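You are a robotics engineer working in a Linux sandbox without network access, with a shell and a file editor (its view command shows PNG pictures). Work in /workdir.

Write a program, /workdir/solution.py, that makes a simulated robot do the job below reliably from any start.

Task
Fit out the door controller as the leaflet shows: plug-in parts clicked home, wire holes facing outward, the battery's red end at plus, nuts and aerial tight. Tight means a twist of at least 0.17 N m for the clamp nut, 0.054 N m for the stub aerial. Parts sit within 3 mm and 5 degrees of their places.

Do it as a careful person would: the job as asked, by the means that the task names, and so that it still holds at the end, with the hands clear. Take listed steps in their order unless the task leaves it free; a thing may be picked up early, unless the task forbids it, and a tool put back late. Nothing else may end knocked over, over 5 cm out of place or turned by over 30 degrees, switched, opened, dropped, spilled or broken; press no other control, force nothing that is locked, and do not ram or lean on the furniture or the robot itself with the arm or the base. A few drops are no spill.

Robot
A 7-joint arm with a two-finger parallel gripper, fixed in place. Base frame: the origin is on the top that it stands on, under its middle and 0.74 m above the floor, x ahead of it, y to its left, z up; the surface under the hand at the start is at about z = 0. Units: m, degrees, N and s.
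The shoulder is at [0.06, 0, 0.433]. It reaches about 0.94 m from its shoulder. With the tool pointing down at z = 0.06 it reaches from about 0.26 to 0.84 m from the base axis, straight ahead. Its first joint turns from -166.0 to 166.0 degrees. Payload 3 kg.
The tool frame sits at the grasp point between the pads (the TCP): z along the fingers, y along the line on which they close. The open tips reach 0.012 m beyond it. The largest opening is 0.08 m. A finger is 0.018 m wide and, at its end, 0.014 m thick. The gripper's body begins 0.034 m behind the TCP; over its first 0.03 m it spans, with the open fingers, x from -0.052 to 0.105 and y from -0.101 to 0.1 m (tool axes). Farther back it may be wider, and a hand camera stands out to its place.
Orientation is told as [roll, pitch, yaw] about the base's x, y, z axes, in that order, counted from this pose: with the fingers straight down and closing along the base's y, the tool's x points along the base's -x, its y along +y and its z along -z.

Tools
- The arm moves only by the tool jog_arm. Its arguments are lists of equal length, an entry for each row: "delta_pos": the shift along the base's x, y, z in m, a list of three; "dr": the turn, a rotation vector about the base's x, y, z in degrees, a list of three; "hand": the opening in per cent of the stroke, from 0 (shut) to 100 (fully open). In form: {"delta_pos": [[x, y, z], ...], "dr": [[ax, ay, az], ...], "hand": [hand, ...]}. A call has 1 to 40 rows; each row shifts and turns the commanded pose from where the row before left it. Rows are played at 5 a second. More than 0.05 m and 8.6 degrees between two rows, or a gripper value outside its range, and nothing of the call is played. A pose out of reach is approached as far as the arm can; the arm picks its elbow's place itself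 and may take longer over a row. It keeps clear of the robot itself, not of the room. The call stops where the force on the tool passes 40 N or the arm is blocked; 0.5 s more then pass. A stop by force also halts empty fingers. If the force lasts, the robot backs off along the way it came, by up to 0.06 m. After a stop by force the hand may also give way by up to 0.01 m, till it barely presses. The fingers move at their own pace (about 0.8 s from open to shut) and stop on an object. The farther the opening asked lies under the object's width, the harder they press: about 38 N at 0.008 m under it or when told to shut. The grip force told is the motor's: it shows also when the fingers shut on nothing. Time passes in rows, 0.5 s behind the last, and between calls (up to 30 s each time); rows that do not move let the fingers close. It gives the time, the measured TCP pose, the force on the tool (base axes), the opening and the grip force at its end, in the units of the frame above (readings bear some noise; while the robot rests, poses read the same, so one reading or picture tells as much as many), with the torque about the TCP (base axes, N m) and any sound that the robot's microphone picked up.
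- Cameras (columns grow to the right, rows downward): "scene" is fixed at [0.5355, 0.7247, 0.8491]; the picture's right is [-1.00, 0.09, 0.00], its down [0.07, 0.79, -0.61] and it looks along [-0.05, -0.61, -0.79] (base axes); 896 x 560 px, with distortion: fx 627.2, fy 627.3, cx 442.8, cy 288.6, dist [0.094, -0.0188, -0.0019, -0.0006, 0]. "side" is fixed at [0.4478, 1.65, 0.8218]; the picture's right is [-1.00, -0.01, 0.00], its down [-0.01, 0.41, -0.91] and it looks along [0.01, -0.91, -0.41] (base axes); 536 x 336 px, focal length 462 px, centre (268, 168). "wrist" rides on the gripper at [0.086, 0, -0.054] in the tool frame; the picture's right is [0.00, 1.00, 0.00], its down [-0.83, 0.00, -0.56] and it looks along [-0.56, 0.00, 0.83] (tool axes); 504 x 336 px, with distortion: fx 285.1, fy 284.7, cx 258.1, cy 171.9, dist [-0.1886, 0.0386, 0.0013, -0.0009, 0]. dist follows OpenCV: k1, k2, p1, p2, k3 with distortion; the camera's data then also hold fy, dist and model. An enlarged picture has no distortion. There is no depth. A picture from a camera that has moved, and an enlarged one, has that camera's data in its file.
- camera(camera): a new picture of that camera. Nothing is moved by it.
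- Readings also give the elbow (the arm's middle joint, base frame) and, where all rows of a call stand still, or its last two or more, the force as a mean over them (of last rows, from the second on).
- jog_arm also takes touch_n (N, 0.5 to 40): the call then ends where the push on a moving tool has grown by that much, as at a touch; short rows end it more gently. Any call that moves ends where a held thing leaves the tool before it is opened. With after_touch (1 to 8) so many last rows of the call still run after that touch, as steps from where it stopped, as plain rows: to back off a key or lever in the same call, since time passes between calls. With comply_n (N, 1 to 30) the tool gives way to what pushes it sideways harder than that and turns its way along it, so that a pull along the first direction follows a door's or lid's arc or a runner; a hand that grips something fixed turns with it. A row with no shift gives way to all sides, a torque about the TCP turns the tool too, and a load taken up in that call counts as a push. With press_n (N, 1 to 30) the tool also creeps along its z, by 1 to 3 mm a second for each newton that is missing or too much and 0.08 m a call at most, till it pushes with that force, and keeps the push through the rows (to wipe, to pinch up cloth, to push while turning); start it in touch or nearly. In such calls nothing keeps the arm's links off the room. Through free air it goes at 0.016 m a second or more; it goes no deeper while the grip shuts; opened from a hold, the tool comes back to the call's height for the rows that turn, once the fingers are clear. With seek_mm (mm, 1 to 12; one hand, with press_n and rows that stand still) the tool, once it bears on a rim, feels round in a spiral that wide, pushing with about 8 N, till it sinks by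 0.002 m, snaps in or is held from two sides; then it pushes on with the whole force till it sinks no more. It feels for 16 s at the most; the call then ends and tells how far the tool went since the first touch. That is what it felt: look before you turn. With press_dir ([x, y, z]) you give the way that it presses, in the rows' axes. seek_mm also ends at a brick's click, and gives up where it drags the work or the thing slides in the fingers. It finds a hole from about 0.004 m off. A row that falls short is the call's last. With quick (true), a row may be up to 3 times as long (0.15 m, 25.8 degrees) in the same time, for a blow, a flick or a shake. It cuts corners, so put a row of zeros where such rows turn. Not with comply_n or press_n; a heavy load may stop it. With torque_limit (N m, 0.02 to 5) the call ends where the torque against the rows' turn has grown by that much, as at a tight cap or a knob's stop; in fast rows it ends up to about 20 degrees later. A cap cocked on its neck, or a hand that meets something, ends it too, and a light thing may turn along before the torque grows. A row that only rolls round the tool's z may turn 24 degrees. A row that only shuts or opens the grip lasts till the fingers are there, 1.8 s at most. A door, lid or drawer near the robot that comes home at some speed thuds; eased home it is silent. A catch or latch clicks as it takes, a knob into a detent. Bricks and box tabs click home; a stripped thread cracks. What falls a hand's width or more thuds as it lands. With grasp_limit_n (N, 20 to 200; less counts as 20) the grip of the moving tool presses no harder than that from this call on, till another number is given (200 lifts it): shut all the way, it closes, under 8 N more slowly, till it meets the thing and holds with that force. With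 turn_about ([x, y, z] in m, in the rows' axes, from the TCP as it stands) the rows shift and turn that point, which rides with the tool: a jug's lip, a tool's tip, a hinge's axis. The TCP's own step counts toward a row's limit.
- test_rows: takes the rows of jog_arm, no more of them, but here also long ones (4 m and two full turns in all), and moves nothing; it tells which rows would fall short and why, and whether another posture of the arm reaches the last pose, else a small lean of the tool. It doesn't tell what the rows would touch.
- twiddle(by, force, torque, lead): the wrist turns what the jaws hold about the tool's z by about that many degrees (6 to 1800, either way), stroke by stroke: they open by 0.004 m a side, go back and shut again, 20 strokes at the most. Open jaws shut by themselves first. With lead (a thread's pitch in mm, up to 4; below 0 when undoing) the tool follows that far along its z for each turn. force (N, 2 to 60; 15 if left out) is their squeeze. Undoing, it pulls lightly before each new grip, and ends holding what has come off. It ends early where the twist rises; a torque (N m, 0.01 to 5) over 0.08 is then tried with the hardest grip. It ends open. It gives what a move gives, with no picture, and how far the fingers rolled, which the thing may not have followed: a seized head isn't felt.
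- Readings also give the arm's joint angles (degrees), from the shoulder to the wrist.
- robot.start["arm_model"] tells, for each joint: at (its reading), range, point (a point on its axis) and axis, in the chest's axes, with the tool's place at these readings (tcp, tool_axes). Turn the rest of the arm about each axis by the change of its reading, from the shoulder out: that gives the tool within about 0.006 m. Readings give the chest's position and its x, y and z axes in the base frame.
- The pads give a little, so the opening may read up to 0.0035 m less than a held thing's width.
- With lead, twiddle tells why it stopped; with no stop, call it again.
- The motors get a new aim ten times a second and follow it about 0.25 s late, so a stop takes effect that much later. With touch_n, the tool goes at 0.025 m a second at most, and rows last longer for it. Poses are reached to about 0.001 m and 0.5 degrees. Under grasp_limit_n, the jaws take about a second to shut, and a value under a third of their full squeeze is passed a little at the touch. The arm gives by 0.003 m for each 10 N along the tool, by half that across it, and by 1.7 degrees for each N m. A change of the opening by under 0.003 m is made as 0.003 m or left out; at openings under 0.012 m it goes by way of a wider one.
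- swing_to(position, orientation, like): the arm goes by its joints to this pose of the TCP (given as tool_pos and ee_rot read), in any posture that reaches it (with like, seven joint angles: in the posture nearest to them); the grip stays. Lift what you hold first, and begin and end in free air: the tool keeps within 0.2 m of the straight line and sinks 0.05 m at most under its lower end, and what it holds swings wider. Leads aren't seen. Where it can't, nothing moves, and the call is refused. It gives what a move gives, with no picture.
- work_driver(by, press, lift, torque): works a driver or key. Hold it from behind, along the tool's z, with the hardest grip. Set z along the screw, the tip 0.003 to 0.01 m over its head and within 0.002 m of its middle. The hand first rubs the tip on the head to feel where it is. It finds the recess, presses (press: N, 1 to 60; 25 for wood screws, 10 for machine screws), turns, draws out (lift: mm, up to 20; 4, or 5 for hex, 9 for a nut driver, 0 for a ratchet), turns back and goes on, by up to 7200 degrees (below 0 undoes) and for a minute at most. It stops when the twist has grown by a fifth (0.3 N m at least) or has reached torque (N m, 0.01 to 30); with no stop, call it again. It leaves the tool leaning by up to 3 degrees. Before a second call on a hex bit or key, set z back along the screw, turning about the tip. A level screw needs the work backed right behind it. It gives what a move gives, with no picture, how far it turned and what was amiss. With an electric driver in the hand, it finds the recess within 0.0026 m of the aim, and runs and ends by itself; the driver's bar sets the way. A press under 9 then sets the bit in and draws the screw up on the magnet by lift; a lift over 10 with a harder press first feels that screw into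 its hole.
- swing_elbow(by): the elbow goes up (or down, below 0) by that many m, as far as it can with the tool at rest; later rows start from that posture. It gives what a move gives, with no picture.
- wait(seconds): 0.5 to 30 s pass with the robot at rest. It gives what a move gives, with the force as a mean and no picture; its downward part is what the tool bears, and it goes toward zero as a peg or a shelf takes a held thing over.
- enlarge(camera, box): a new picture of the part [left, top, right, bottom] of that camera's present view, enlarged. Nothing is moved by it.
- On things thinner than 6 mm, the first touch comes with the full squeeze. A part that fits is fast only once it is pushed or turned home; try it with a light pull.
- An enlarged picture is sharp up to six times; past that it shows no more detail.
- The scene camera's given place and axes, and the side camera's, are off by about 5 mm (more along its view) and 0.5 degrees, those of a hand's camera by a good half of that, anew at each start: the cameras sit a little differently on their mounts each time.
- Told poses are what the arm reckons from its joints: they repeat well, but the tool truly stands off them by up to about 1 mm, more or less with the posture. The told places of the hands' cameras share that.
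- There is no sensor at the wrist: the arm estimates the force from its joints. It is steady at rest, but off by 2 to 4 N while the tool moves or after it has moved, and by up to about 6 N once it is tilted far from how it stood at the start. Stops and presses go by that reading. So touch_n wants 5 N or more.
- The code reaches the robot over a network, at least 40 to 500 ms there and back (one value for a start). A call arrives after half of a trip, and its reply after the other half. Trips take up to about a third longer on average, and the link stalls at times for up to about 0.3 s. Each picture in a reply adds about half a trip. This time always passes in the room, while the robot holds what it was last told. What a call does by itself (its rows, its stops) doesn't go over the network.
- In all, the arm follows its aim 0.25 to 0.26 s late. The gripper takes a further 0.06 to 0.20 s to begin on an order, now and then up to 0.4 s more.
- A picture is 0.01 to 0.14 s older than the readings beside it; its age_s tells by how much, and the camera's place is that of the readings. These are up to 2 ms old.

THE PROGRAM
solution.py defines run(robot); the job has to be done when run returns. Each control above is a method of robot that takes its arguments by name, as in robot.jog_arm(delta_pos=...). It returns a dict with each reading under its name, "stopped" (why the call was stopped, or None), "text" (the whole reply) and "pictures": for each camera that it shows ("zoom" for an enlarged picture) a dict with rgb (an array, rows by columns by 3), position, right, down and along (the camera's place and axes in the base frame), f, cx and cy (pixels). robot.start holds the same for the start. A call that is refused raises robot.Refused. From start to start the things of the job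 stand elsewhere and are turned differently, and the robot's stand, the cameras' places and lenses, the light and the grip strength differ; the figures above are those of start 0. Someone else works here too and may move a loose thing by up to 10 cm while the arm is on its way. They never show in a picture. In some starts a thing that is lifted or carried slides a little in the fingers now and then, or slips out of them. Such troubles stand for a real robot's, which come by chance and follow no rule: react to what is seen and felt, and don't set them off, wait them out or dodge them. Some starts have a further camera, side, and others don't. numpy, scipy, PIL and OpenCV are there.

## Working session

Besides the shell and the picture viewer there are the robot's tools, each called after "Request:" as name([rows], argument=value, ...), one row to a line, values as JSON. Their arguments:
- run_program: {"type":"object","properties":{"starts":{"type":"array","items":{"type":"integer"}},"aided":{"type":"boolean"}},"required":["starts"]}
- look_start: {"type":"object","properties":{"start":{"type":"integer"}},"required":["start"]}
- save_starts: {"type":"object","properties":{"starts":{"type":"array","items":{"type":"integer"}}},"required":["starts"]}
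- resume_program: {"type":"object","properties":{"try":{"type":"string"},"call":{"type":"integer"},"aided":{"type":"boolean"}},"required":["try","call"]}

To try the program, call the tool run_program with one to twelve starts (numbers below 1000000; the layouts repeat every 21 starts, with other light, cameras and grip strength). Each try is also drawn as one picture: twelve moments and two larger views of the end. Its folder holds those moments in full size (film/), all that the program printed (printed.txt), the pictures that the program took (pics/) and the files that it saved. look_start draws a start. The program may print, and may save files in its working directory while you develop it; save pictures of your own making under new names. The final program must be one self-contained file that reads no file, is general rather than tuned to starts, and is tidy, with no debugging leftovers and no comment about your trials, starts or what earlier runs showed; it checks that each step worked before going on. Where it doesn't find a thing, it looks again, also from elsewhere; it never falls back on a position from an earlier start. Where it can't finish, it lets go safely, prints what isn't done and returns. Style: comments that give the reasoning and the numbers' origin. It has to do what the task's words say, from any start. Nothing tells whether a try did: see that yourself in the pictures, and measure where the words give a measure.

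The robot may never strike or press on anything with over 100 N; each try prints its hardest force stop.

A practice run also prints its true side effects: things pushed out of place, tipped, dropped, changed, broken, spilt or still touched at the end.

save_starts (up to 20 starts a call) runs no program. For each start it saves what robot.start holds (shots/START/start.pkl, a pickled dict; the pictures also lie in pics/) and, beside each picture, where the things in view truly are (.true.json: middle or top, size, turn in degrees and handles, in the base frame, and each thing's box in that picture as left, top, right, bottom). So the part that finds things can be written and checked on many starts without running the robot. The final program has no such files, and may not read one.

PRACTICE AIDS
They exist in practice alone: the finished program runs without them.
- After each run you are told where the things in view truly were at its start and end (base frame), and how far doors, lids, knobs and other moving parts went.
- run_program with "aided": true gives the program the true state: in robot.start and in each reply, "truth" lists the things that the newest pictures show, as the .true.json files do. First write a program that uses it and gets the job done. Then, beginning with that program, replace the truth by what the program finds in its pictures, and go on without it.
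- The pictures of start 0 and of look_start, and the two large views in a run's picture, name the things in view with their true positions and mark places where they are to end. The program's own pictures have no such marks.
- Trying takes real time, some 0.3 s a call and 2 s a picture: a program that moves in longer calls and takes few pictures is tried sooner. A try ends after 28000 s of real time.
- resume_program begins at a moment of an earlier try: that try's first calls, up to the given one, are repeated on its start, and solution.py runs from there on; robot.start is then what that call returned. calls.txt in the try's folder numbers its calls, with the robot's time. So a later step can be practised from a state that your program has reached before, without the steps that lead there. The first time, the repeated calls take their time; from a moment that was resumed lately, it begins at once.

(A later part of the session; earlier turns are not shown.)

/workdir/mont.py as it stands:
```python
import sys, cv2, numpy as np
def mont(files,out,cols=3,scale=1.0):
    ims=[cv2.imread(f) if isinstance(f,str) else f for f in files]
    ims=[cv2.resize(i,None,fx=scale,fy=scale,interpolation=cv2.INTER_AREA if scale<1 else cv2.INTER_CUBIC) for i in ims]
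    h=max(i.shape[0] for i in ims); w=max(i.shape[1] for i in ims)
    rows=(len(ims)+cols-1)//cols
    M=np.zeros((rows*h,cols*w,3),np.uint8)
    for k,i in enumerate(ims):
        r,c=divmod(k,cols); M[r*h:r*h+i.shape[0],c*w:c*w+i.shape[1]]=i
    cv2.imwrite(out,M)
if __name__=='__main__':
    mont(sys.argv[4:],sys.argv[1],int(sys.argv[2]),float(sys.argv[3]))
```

View /workdir/v/m1.png

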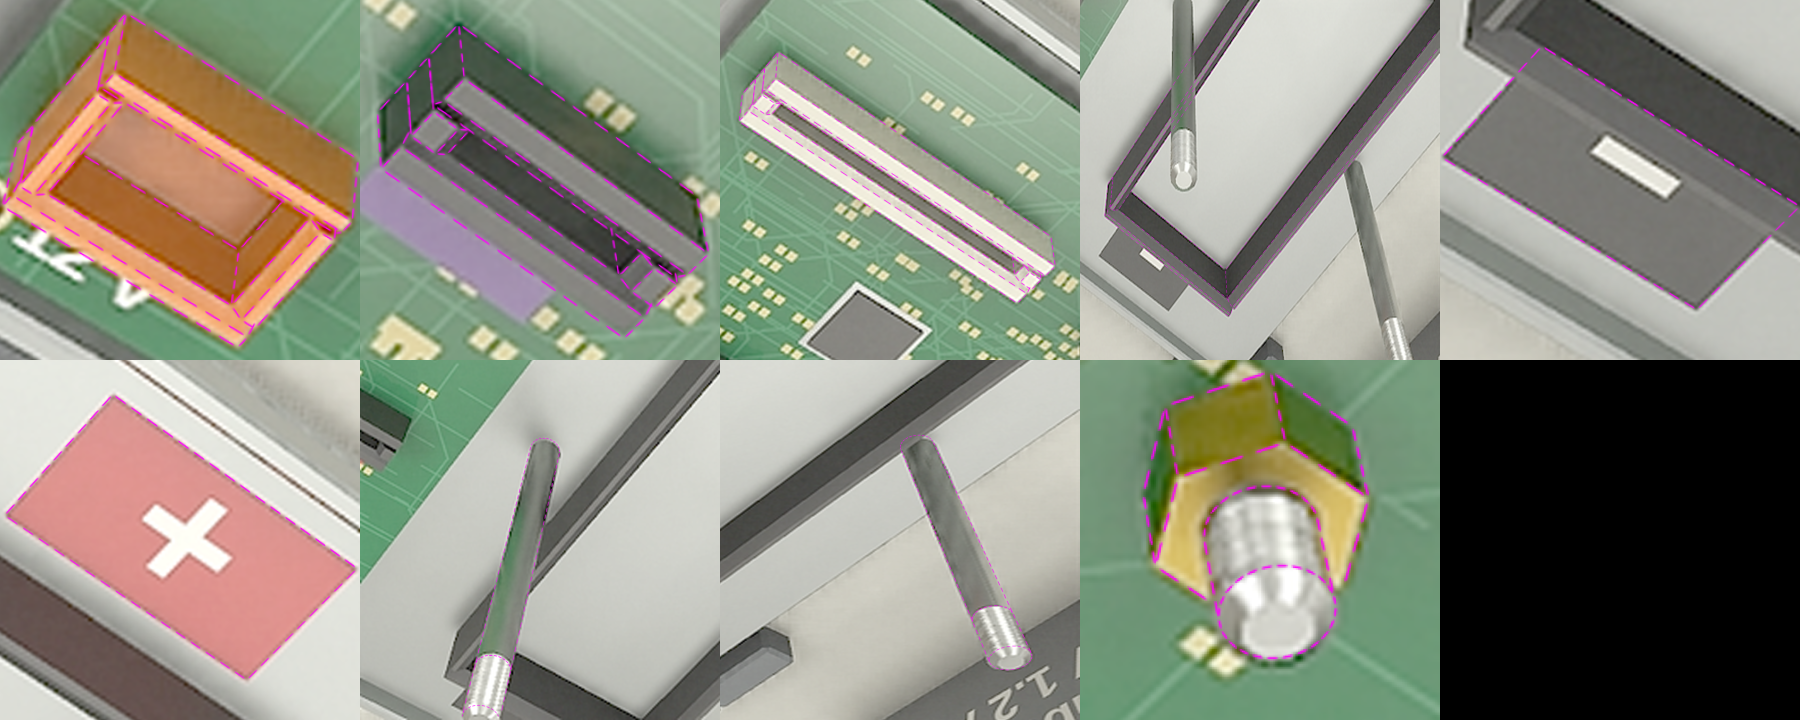

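View /workdir/v/m2.png

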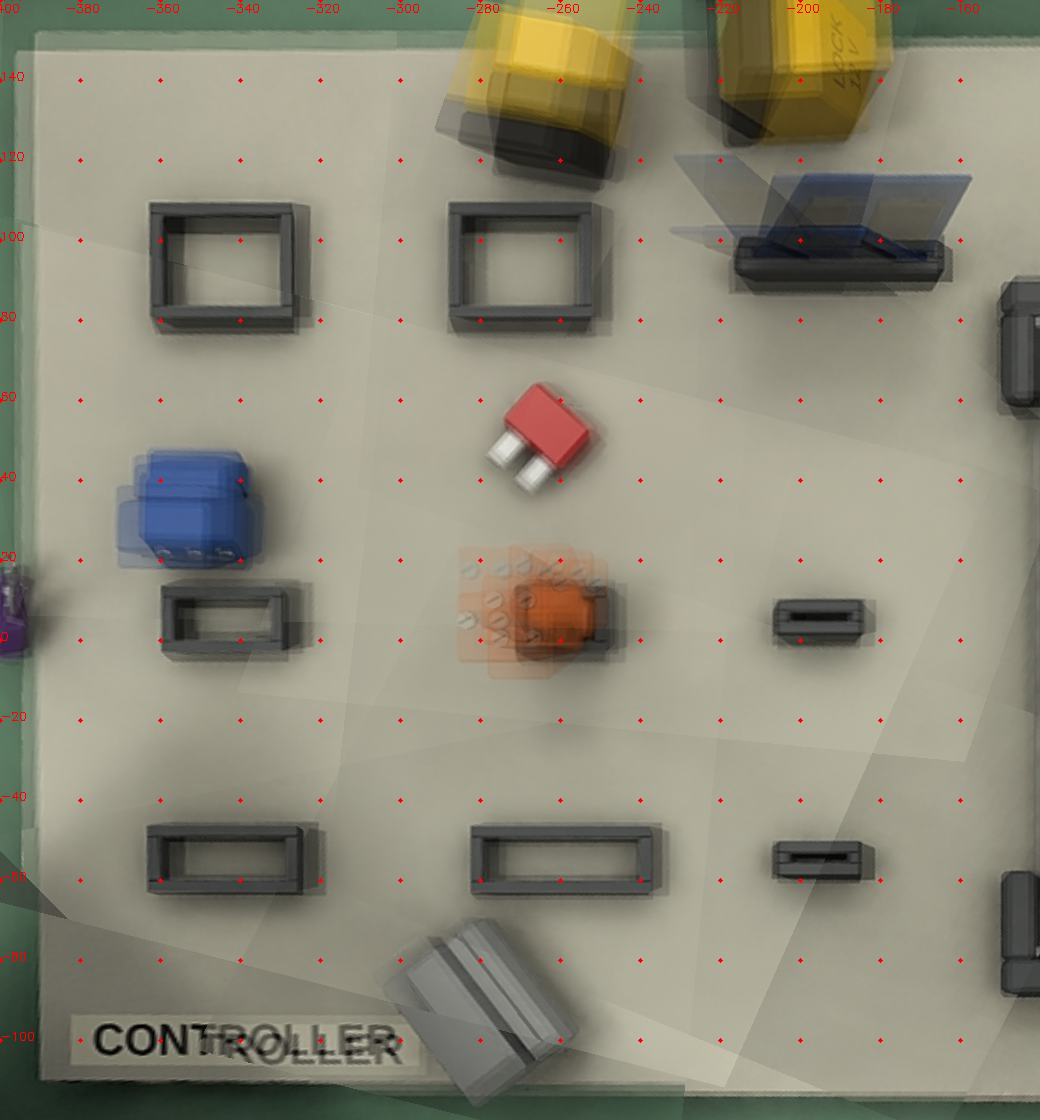

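```bash
cd /workdir && ls && wc -l src/*.py *.py
```

```text
ba.py
devlib.py
dv.py
e1.py
e2.py
mk.sh
mont.py
ortho.py
pics
runs
shots
solution.py
src
start0
t1.py
t2.py
t3.py
t4.py
truth.py
v
  151 src/a_geometry.py
  131 src/c_vision.py
   62 ba.py
   45 devlib.py
   78 dv.py
   19 e1.py
   30 e2.py
   12 mont.py
   17 ortho.py
   75 solution.py
   24 t1.py
   36 t2.py
   33 t3.py
   42 t4.py
   17 truth.py
  772 total
```

```bash
cd /workdir && cat src/a_geometry.py src/c_vision.py
```

```text
import itertools

import cv2
import numpy as np
from scipy import ndimage
from scipy.spatial import ConvexHull, cKDTree
from scipy.spatial.transform import Rotation

MM = 0.001
X, Y, Z = np.eye(3)


# ---------------------------------------------------------------- poses (4 x 4, metres)

def turn(axis, degrees):
    return Rotation.from_rotvec(np.radians(degrees) * np.asarray(axis, float)).as_matrix()


def pose(p=(0, 0, 0), R=None):
    T = np.eye(4)
    T[:3, 3] = p
    if R is not None:
        T[:3, :3] = R
    return T


def inv(T):
    return pose(-T[:3, :3].T @ T[:3, 3], T[:3, :3].T)


def apply(T, points):
    return np.asarray(points) @ T[:3, :3].T + T[:3, 3]


def shifted(T, d):
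    return pose(T[:3, 3] + d, T[:3, :3])


def nudged(T, step):
    """T shifted by step[:3] and turned about its own origin by the rotation vector step[3:]."""
    return pose(T[:3, 3] + step[:3], Rotation.from_rotvec(step[3:]).as_matrix() @ T[:3, :3])


def difference(A, B):
    """The step that nudges B into A."""
    return np.r_[A[:3, 3] - B[:3, 3], Rotation.from_matrix(A[:3, :3] @ B[:3, :3].T).as_rotvec()]


def apart(A, B):
    """Distance (m) and angle (degrees) between two poses."""
    d = difference(A, B)
    return np.linalg.norm(d[:3]), np.degrees(np.linalg.norm(d[3:]))


def unit(v):
    return v / np.maximum(np.linalg.norm(v, axis=-1, keepdims=True), 1e-12)


# ---------------------------------------------------------------- shapes made of convex pieces

CORNERS = np.array(list(itertools.product((-1.0, 1.0), repeat=3)))


class Piece:
    """A convex solid of one paint, given by its corners in mm."""

    def __init__(self, corners, paint, detail=False):
        self.paint, self.detail = paint, detail
        hull = ConvexHull(corners)
        _, first, face = np.unique(hull.equations.round(5) + 0.0, axis=0, return_index=True, return_inverse=True)
        face = face.ravel()
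        self.corners = np.asarray(corners)[hull.vertices] * MM
        self.planes = hull.equations[first] * [1, 1, 1, MM]
        self.low, self.high = self.corners.min(0), self.corners.max(0)
        pairs = [(i, k, j) for i, near in enumerate(hull.neighbors) for k, j in enumerate(near) if face[i] < face[j]]
        self.edges = np.array([hull.points[np.delete(hull.simplices[i], k)] for i, k, _ in pairs]) * MM
        self.sides = np.array([self.planes[[face[i], face[j]], :3] for i, _, j in pairs])


def box(x, y, size_x, size_y, z0, z1, paint, bevel=0.0, detail=False):
    half = np.array([size_x, size_y, z1 - z0]) / 2
    corners = [CORNERS * (half - bevel * (1 - axis)) for axis in np.eye(3)] if bevel else [CORNERS * half]
    return Piece(np.vstack(corners) + [x, y, (z0 + z1) / 2], paint, detail)


def lathe(x, y, profile, paint, sides=20, detail=False):
    """A round piece from (radius, height) pairs."""
    a = np.arange(sides) * 2 * np.pi / sides
    rings = [np.c_[x + r * np.cos(a), y + r * np.sin(a), np.full(sides, z)] for r, z in profile]
    return Piece(np.vstack(rings), paint, detail)


def hidden(points, eye, pieces):
    """Which points have a piece between them and the eye."""
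    out = np.zeros(len(points), bool)
    ray = eye - points
    ray = ray / np.linalg.norm(ray, axis=1, keepdims=True)
    for piece in pieces:
        to = (piece.low + piece.high) / 2 - points
        miss = (to * to).sum(1) - np.maximum((to * ray).sum(1), 0) ** 2
        i = np.flatnonzero((miss < ((piece.high - piece.low) ** 2).sum() / 4) & ~out)
        if len(i):
            height = points[i] @ piece.planes[:, :3].T + piece.planes[:, 3] + 0.03 * MM
            rate = ray[i] @ piece.planes[:, :3].T + 1e-12
            t = -height / rate
            out[i] = np.where(rate < 0, t, 0).max(1).clip(0) < np.where(rate > 0, t, 9).min(1)
    return out


class Shape:
    """Pieces with their edges cut into short strokes that a picture's edges can be matched to."""

    def __init__(self, pieces, stroke=2.0 * MM):
        self.pieces = pieces
        self.corners = np.vstack([p.corners for p in pieces])
        self.low, self.high = self.corners.min(0), self.corners.max(0)
        self.middle, self.size = (self.low + self.high) / 2, self.high - self.low
        self.radius = np.linalg.norm(self.corners - self.middle, axis=1).max()
        edges = np.vstack([p.edges for p in pieces])
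        length = np.linalg.norm(edges[:, 1] - edges[:, 0], axis=1)
        count = np.where(length < 0.5 * MM, 0, np.ceil(length / stroke)).astype(int)
        edge = np.repeat(np.arange(len(edges)), count)
        share = (np.concatenate([np.arange(n) for n in count]) + 0.5) / count[edge]
        span = edges[edge, 1] - edges[edge, 0]
        self.points = edges[edge, 0] + share[:, None] * span
        self.strokes = span / count[edge, None]
        self.sides = np.vstack([p.sides for p in pieces])[edge]
        # Between the facets of a round piece there is no edge to see, except on its outline.
        self.sharp = (self.sides[:, 0] * self.sides[:, 1]).sum(1) < 0.85

    def visible(self, T, view, blockers=()):
        """Indices of the strokes in sight, and which of them lie on a piece's outline."""
        eye = apply(inv(T), view.eye)
        facing = np.einsum('nkc,nc->nk', self.sides, unit(eye - self.points)) > 0.02
        outline = facing[:, 0] != facing[:, 1]
        i = np.flatnonzero(outline | (facing[:, 0] & self.sharp))
        i = i[view.shows(apply(T, self.points[i]))]
        i = i[~hidden(self.points[i], eye, self.pieces)]
        for shape, U in blockers:
            i = i[~hidden(apply(inv(U) @ T, self.points[i]), apply(inv(U), view.eye), shape.pieces)]
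        return i, outline[i]


def pocket(x, y, inner_x, inner_y, wall, z0, z1, lead, paint):
    """Four walls round a hollow, their inner top edges cut back by `lead` to guide a part in."""
    section = [(0, z0), (wall, z0), (wall, z1), (lead, z1), (0, z1 - lead)]
    walls = []
    for s in (-1, 1):
        walls.append([(x + e * (inner_x / 2 + wall), y + s * (inner_y / 2 + d), z) for e in (-1, 1) for d, z in section])
        walls.append([(x + s * (inner_x / 2 + d), y + e * inner_y / 2, z) for e in (-1, 1) for d, z in section])
    return [Piece(np.array(w, float), paint) for w in walls]


# ---------------------------------------------------------------- pictures and fitting shapes to them

class View:
    """An undistorted picture and the camera's pose (x right, y down, z along)."""

    def __init__(self, rgb, f, centre, T):
        self.rgb, self.f, self.centre, self.T = rgb, f, np.asarray(centre, float), T
        self.size = np.array(rgb.shape[1::-1])
        self._edges = None

    @property
    def eye(self):
        return self.T[:3, 3]

    def project(self, points):
        c = (np.asarray(points) - self.eye) @ self.T[:3, :3]
        return c[..., :2] / np.maximum(c[..., 2:], 1e-3) * self.f + self.centre

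    def shows(self, points, border=2):
        uv = self.project(points)
        return ((uv >= border) & (uv <= self.size - 1 - border)).all(-1)

    def scale(self, point):
        """Pixels per metre at a point."""
        return self.f / max((point - self.eye) @ self.T[:3, 2], 0.02)

    def rays(self, uv):
        xy = (np.asarray(uv, float) - self.centre) / self.f
        return np.concatenate([xy, np.ones_like(xy[..., :1])], -1) @ self.T[:3, :3].T

    def on_level(self, uv, z):
        ray = self.rays(uv)
        return self.eye + ray * (z - self.eye[2]) / ray[..., 2:]

    @property
    def edges(self):
        """Edge points to a fraction of a pixel: place, unit normal and a weight from 0 to 1."""
        if self._edges is None:
            smooth = cv2.GaussianBlur(self.rgb.astype(np.float32), (0, 0), 1.0)
            gx, gy = cv2.Sobel(smooth, -1, 1, 0, scale=0.125), cv2.Sobel(smooth, -1, 0, 1, scale=0.125)
            xx, yy, xy = (gx * gx).mean(2), (gy * gy).mean(2), (gx * gy).mean(2)
            strength = np.sqrt((xx + yy + np.hypot(xx - yy, 2 * xy)) / 2)
            # Grain sets the floor; soft shadows on bright ground stay under the part that grows with brightness.
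            floor = 2.0 * np.percentile(strength[::3, ::3], 35) + 0.35 + 0.006 * smooth.mean(2)
            v, u = np.nonzero(strength[2:-2, 2:-2] > floor[2:-2, 2:-2])
            v, u = v + 2, u + 2
            angle = 0.5 * np.arctan2(2 * xy[v, u], xx[v, u] - yy[v, u])
            n = np.c_[np.cos(angle), np.sin(angle)]
            here = strength[v, u]
            ahead, behind, far_ahead, far_behind = (
                ndimage.map_coordinates(strength, [v + s * n[:, 1], u + s * n[:, 0]], order=1) for s in (1, -1, 3, -3))
            # A shadow's slope is wide, an edge's narrow; and sharpening leaves faint echoes beside a strong edge.
            rise = here - np.minimum(far_ahead, far_behind)
            strongest = cv2.dilate(strength, np.ones((7, 7), np.uint8))[v, u]
            peak = (here > ahead) & (here >= behind) & (rise > 0.8 * floor[v, u]) & (here > 0.22 * strongest)
            offset = 0.5 * (ahead - behind) / np.maximum(2 * here - ahead - behind, 1e-6)
            place = np.c_[u, v] + offset[:, None] * n
            weight = 1 - 0.7 * floor[v, u] / np.maximum(rise, 1e-6)
            self._edges = place[peak], n[peak], weight[peak]
        return self._edges


def match(shape, T, view, index, sigma):
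    """Shares the picture's edge points out among the strokes `index`, within about sigma (m).

    Gives per stroke the edge length found and its mean offset (both in m), and the
    derivative of that offset by a nudge of T.
    """
    points, strokes = apply(T, shape.points[index]), shape.strokes[index] @ T[:3, :3].T
    uv = view.project(points)
    span = view.project(points + strokes / 2) - view.project(points - strokes / 2)
    length, along = np.linalg.norm(span, axis=1), unit(span)
    normal = along[:, ::-1] * [-1, 1]
    scale = view.scale(points.mean(0))
    s = max(sigma * scale, 0.6)
    place, n, weight = view.edges
    near = np.flatnonzero(((place > uv.min(0) - 3 * s - 9) & (place < uv.max(0) + 3 * s + 9)).all(1))
    every = int(np.clip(s / 1.5, 1, 5))
    near = near[::every]
    place, n, weight = place[near], n[near], weight[near] * every
    # The direction is searched together with the place, as a doubled angle since an edge has no sense.
    reach = length.max() / 2 + 3 * s

    def key(p, m):
        return np.c_[p, 0.9 * reach * (m[:, 0] ** 2 - m[:, 1] ** 2), 1.8 * reach * m[:, 0] * m[:, 1]]

    _, j = cKDTree(key(uv, normal)).query(key(place, n), k=5, distance_upper_bound=1.2 * reach)
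    i, slot = np.nonzero(j < len(uv))
    j = j[i, slot]
    d = place[i] - uv[j]
    across, beyond = (d * normal[j]).sum(1), np.maximum(np.abs((d * along[j]).sum(1)) - length[j] / 2, 0)
    skew = (n[i] * along[j]).sum(1) / (0.12 + 0.1 * min(sigma / MM, 1.5))
    fit = np.exp(-0.5 * ((across / s) ** 2 + (beyond / (0.5 * s)) ** 2 + skew ** 2))
    share = weight[i] * fit / (np.bincount(i, fit, len(place))[i] + 0.2)
    found = np.bincount(j, share, len(uv))
    offset = np.bincount(j, share * across, len(uv)) / np.maximum(found, 1e-9)
    c = (points - view.eye) @ view.T[:3, :3]
    pull = np.c_[normal, -(normal * c[:, :2]).sum(1) / c[:, 2]] * (view.f / scale / c[:, 2:]) @ view.T[:3, :3].T
    return found / scale, offset / scale, np.c_[pull, np.cross(points - T[:3, 3], pull)], length / scale


def evidence(shape, T, view, index, sigma):
    """The normal equations that one view gives for a nudge of T (sigma in mm)."""
    if len(index) < 4:
        return np.zeros((6, 6)), np.zeros(6)
    found, offset, J, length = match(shape, T, view, index, sigma * MM)
    # Each 4 mm of edge counts as one measurement that is good to sigma.
    weighted = J.T * np.minimum(found, 1.5 * length) / (4 * MM) / (sigma * MM) ** 2
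    return weighted @ J, weighted @ offset


def refine(shape, T, views, sigmas, prior=None, blockers=None):
    """Moves the shape onto the edges in the views, from coarse to fine (sigmas in mm).

    prior is (pose, information matrix). Gives the pose and the information that the views hold on it.
    """
    blockers = blockers or [()] * len(views)
    info, seen_at, sight = np.zeros((6, 6)), None, None
    lever = np.repeat([1, shape.radius], 3)
    for sigma in sigmas:
        if seen_at is None or np.abs(difference(T, seen_at) * lever).max() > 1.2 * MM:
            sight, seen_at = [shape.visible(T, v, b)[0] for v, b in zip(views, blockers)], T
        sums = [evidence(shape, T, view, index, sigma) for view, index in zip(views, sight)]
        info, pull = sum(s[0] for s in sums), sum(s[1] for s in sums)
        A = info + np.diag(lever / (4 * sigma * MM)) ** 2
        if prior is not None:
            A, pull = A + prior[1], pull + prior[1] @ difference(prior[0], T)
        T = nudged(T, np.linalg.solve(A, pull))
    return T, info
```

```bash
cd /workdir && cat dv.py devlib.py mk.sh truth.py t1.py
```

```text
"dev helpers: load the sources, views from logs, overlays"
import glob,pickle,os,time
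for _f in sorted(glob.glob('/workdir/src/*.py')): exec(compile(open(_f).read(),_f,'exec'))
from mont import mont
def campose(pic):
    U,_,V=np.linalg.svd(np.array([pic['right'],pic['down'],pic['along']]).T); return pose(pic['position'],U@V)
def mkview(pic,corr=np.eye(4),off=0.5):
    return View(pic['rgb'],pic['f'],[pic['cx']-off,pic['cy']-off],campose(pic)@corr)
def overlay(view,items,k=2,edges=False,gamma=0.7,crop=None):
    im=(255*(view.rgb/255.)**gamma).astype(np.uint8)[:,:,::-1]
    im=cv2.resize(im,None,fx=k,fy=k,interpolation=cv2.INTER_CUBIC)
    f=lambda p:tuple(np.round(((p+0.5)*k-0.5)*16).astype(int).tolist())
    if edges:
        for p,w in zip(view.edges[0],view.edges[2]): cv2.circle(im,f(p),0,(0,int(255*w),255),-1,shift=4)
    for it in items:
        sh,T=it[:2]; i,o=sh.visible(T,view,it[2] if len(it)>2 else ())
        a=view.project(apply(T,sh.points[i]-sh.strokes[i]*.3));b=view.project(apply(T,sh.points[i]+sh.strokes[i]*.3))
        for p,q in zip(a,b): cv2.line(im,f(p),f(q),(255,0,255) if len(it)<4 else it[3],1,cv2.LINE_AA,4)
    if crop is not None:
        c=(view.project(crop[0])*k).astype(int); r=int(crop[1]*view.scale(crop[0])*k)
        im=im[max(0,c[1]-r):c[1]+r,max(0,c[0]-r):c[0]+r]
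    return im
def explained(shape,T,view,sigma=0.15,blockers=()):
    i,o=shape.visible(T,view,blockers)
    if len(i)<4: return 0
    found,off,J,l=match(shape,T,view,i,sigma*MM)
    return (np.minimum(found,1.2*l)*np.exp(-0.5*(off/(sigma*MM))**2)).sum()/MM
def skewm(d): return np.array([[0,-d[2],d[1]],[d[2],0,-d[0]],[-d[1],d[0],0]])
def joint(items,corr,sigmas,zprior=None):
    "items: [shape,T,views(with .T0)] ; returns corr"
    for sg in sigmas:
        n=len(items);A=np.zeros((6+6*n,)*2);b=np.zeros(6+6*n)
        A[:6,:6]+=np.diag(1/np.array([.003]*3+[.006]*3)**2); b[:6]-=A[:6,:6]@difference(corr,np.eye(4))
        for k,it in enumerate(items):
            sh,T,V=it[:3]
            for v in V:
                v.T=v.T0@corr
                I,p=evidence(sh,T,v,sh.visible(T,v)[0],sg)
                R=v.T0[:3,:3];G=np.zeros((6,6+6*n));G[:3,:3]=-R;G[:3,3:6]=skewm(T[:3,3]-v.eye)@R;G[3:,3:6]=-R;G[:,6+6*k:12+6*k]=np.eye(6)
                A+=G.T@I@G;b+=G.T@p
            A[6+6*k:12+6*k,6+6*k:12+6*k]+=np.diag(np.repeat([1,sh.radius],3)/(4*sg*MM))**2
            if len(it)>3 and it[3] is not None:
                A[8+6*k,8+6*k]+=1/(0.0002)**2; b[8+6*k]+=(it[3]-apply(T,sh.middle)[2])/(0.0002)**2
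        x=np.linalg.solve(A,b);corr=nudged(corr,x[:6])
        for k,it in enumerate(items): it[1]=nudged(it[1],x[6+6*k:12+6*k])
    for it in items:
        for v in it[2]: v.T=v.T0@corr
    return corr
def fitdims(make,par,sets,names=None,rounds=(0.5,0.3,0.2,0.15,0.12),free=True,show=True):
    "sets: list of [T,view] each with own pose. Gauss-Newton on dims by numeric derivative of stroke points"
    par=dict(par);names=names or list(par)
    for sg in rounds:
      for rep in range(2):
        sh=make(**par);D=[]
        for k in names:
            s2=make(**{**par,k:par[k]+0.02})
            tr=cKDTree(np.c_[s2.points,0.003*np.abs(unit(s2.strokes)),0.002*s2.sides.sum(1)]);d,j=tr.query(np.c_[sh.points,0.003*np.abs(unit(sh.strokes)),0.002*sh.sides.sum(1)])
            dd=s2.points[j]-sh.points;t=unit(sh.strokes);dd-=t*(dd*t).sum(1,keepdims=True);dd[np.linalg.norm(dd,axis=1)>0.1*MM]=0
            D.append(dd/0.02)
        D=np.array(D);A=np.eye(len(names))*1/(3*sg)**2;b=np.zeros(len(names));keep=[]
        for st in sets:
            T,v=st[:2];i=sh.visible(T,v)[0]
            if len(i)<4: keep.append(None);continue
            found,off,J,l=match(sh,T,v,i,sg*MM);w=np.minimum(found,1.5*l)/(4*MM)/(sg*MM)**2
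            Jd=np.einsum('knc,nc->nk',D[:,i]@T[:3,:3].T,J[:,:3])
            P=np.diag(1/np.array([0.0003]*3+[0.004]*3)**2)*(1 if free else 1e4)
            Ai=np.linalg.inv((J.T*w)@J+P);bp=(J.T*w)@off+P@difference(st[2],T);C=(J.T*w)@Jd
            A+=(Jd.T*w)@Jd-C.T@Ai@C;b+=(Jd.T*w)@off-C.T@Ai@bp;keep.append((Ai,bp,C))
        x=np.linalg.solve(A,b)
        for k,d in zip(names,x): par[k]+=d
        for st,kp in zip(sets,keep):
            if kp: st[0]=nudged(st[0],kp[0]@(kp[1]-kp[2]@x))
    sd=np.sqrt(np.diag(np.linalg.inv(A)))
    if show: print(' '.join(f'{k}={par[k]:.2f}'+('?' if s>0.1 else '') for k,s in zip(names,sd)))
    return par
def defaults(f):
    import inspect
    return {k:p.default for k,p in inspect.signature(f).parameters.items() if isinstance(p.default,(int,float))}
import numpy as np, cv2, time, pickle
from scipy.spatial.transform import Rotation as Rot
R0=np.diag([-1.,1.,-1.])
def Rz(a): return Rot.from_euler('z',a,degrees=True).as_matrix()
def Ry(a): return Rot.from_euler('y',a,degrees=True).as_matrix()
def Rx(a): return Rot.from_euler('x',a,degrees=True).as_matrix()
class Arm:
    def __init__(s,robot):
        s.r=robot; s.take(robot.start); s.hand=100; s.log=[]
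    def take(s,r):
        s.last=r; s.p=np.array(r['tool_pos']); s.R=Rot.from_euler('xyz',r['ee_rot'],degrees=True).as_matrix()@R0
        s.q=np.array(r['joint angles']); return r
    def go(s,p,R=None,hand=None,step=0.045,astep=8,**kw):
        if R is None: R=s.R
        if hand is not None: s.hand=hand
        d=np.array(p)-s.p; w=Rot.from_matrix(R@s.R.T).as_rotvec(degrees=True)
        n=int(max(1,np.ceil(np.linalg.norm(d)/step),np.ceil(np.linalg.norm(w)/astep)))
        left=n
        while left>0:
            k=min(left,40); left-=k
            r=s.take(s.r.jog_arm(delta_pos=[(d/n).tolist()]*k,dr=[(w/n).tolist()]*k,hand=[s.hand]*k,**kw))
            if r['stopped']: print('stopped',r['stopped']); break
        if np.linalg.norm(s.p-np.array(p))>0.004 and not kw: print('SHORT',np.round(p,3),r['text'][:600])
        return r
    def zoom(s,cam,P,rad,name=None):
        if cam=='wrist':
            c0=s.r.start['pictures']['wrist']; Rs=Rot.from_euler('xyz',s.r.start['ee_rot'],degrees=True).as_matrix()@R0
            M=s.R@Rs.T
            c=dict(c0); c['position']=s.p+M@(c0['position']-np.array(s.r.start['tool_pos']))
            for k in ('right','down','along'): c[k]=M@c0[k]
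        else: c=s.r.start['pictures'][cam]
        A=np.array([c['right'],c['down'],c['along']]); X=A@(np.array(P)-c['position'])
        K=np.array([[c['f'],0,c['cx']],[0,c.get('fy',c['f']),c['cy']],[0,0,1]])
        uv=cv2.projectPoints(X[None],np.zeros(3),np.zeros(3),K,np.array(c.get('dist',np.zeros(5)),float))[0][0,0]
        h,w=c['rgb'].shape[:2]; ry=rad*c['f']/X[2]; rx=ry*w/h
        box=[int(max(0,uv[0]-rx)),int(max(0,uv[1]-ry)),int(min(w,uv[0]+rx)),int(min(h,uv[1]+ry))]
        if box[2]-box[0]<8 or box[3]-box[1]<8: print('out of view',name); return
        r=s.r.enlarge(camera=cam,box=box); pic=r['pictures']['zoom']
        s.log.append(dict(name=name,cam=cam,pic=pic,p=s.p.copy(),R=s.R.copy(),q=s.q.copy(),truth=r.get('truth'),opening=s.last['opening'],box=box))
        return pic
    def save(s,f='log.pkl'): pickle.dump(s.log,open(f,'wb'))
    def look(s,P,yaw,dist,pitch=0,**kw):
        R=Rz(yaw)@Ry(pitch)@R0
        p=np.array(P)-R@(np.array([0.086,0,-0.054])+dist*np.array([-0.5631,0,0.8264]))
        return s.go(p,R,**kw)
#!/bin/bash
cat devlib.py "$1" > solution.py
import json,collections,numpy as np
def things(s):
    th={}
    for ss in (s%21,s%21+21):
        for c in ['scene','wrist','side']:
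            try: d=json.load(open(f'/workdir/shots/{ss}/pics/000_{c}.true.json'))
            except: continue
            for t in d['things']:
                if ss!=s and 'plug' in t['name'] and False: continue
                th[(t['name'],tuple(np.round(t.get('centre',[0]),2)))]=t
    return list(th.values())
def board(s):
    "centre xy and yaw of the chassis, from the aerial which always stands at the same place"
    T=things(s)
    a=[t for t in T if t['name']=='stub aerial'][0]
    y=np.radians(a['yaw']); R=np.array([[np.cos(y),-np.sin(y)],[np.sin(y),np.cos(y)]])
    return np.array(a['centre'][:2])-R@np.array([0.2998,0.0948]),a['yaw'],R
from dv import *
def plug(n,W=None,by=16,nz=8.4,top=24.4,ny=9,hx=5,hz0=11.4,hz1=19.4,sr=2.2,sz=0.6,sy=2.0,ht=0.2,noff=0):
    W=W or 7.5*n
    P=[box(0,0,W,by,nz,top,'c',1),box(0,noff,W,ny,0,nz,'c',1)]
    for k in range(n):
        x=(k-(n-1)/2)*7.5
        P+=[box(x,-by/2,hx,2*ht,hz0,hz1,'black'),lathe(x,sy,[(sr,top),(sr,top+sz)],'steel',8)]
    return Shape(P)
def relay(W=28,D=21,bz=8,top=32):
    return Shape([box(0,0,W,D,0,bz,'black',1),box(0,0,W,D,bz,top,'c',1)])
def fuse(W=19,D=6.2,bz=8.3,top=21.3,bx=4.65,bw=5.1,bt=1.1,bb=0.3):
    return Shape([box(0,0,W,D,bz,top,'c',1)]+[box(s*bx,0,bw,bt,0,bz,'steel',bb) for s in(-1,1)])
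def radio(W=40,D=26,hz=8,pz=9.6,top=18.8,cx=38,cy=25,hx=34,hy=12,pb=0.3):
    return Shape([box(0,0,hx,hy,0,hz,'black',1),box(0,0,W,D,hz,pz,'red',pb),box(0,0,cx,cy,pz,top,'steel',1)])
def nut(r=11.3,z0=4,z1=15,rt=10,top=16,rb=6):
    return Shape([lathe(0,0,[(r,z0),(r,z1)],'brass',24),lathe(0,0,[(rb,0),(rb,z0)],'brass',24)])
def aerial(rb=6.5,zb=9,r1=7,z1=34,z2=38,r2=5,z3=62,rt=3,top=65):
    return Shape([lathe(0,0,[(rb,0),(rb,zb)],'brass',24),lathe(0,0,[(r1,zb),(r1,z1),(r2,z2)],'black',24),lathe(0,0,[(r2,z2),(r2,z3),(rt,top)],'black',24)])
def clamp(W=90,D=20,H=10,hx=35,hr=3.5):
    return Shape([box(0,0,W,D,0,H,'white')]+[lathe(s*hx,0,[(hr,H),(hr,H+0.05)],'black',16) for s in(-1,1)])
def battery(W=43,D=97,H=52,z1=48,lx=30,ly=22,lc=36,tx=5,ty=8,tz=3,tc=36):
    return Shape([box(0,0,W,D,0,z1,'black',1),box(0,0,W,D,z1,H,'black',1)]+[box(0,s*lc,lx,ly,H,H+0.1,'red') for s in(-1,1)]+[box(0,s*tc,tx,ty,H,H+tz,'steel',0.5) for s in(-1,1)])
def card(W=44,D=1.6,H=32,cx=10,cw=15,cz0=12,cz1=27,ct=5,b=0.4):
    return Shape([box(0,0,W,D,0,H,'blue',b)]+[box(s*cx,0,cw,ct,cz0,cz1,'black',1) for s in(-1,1)])
```

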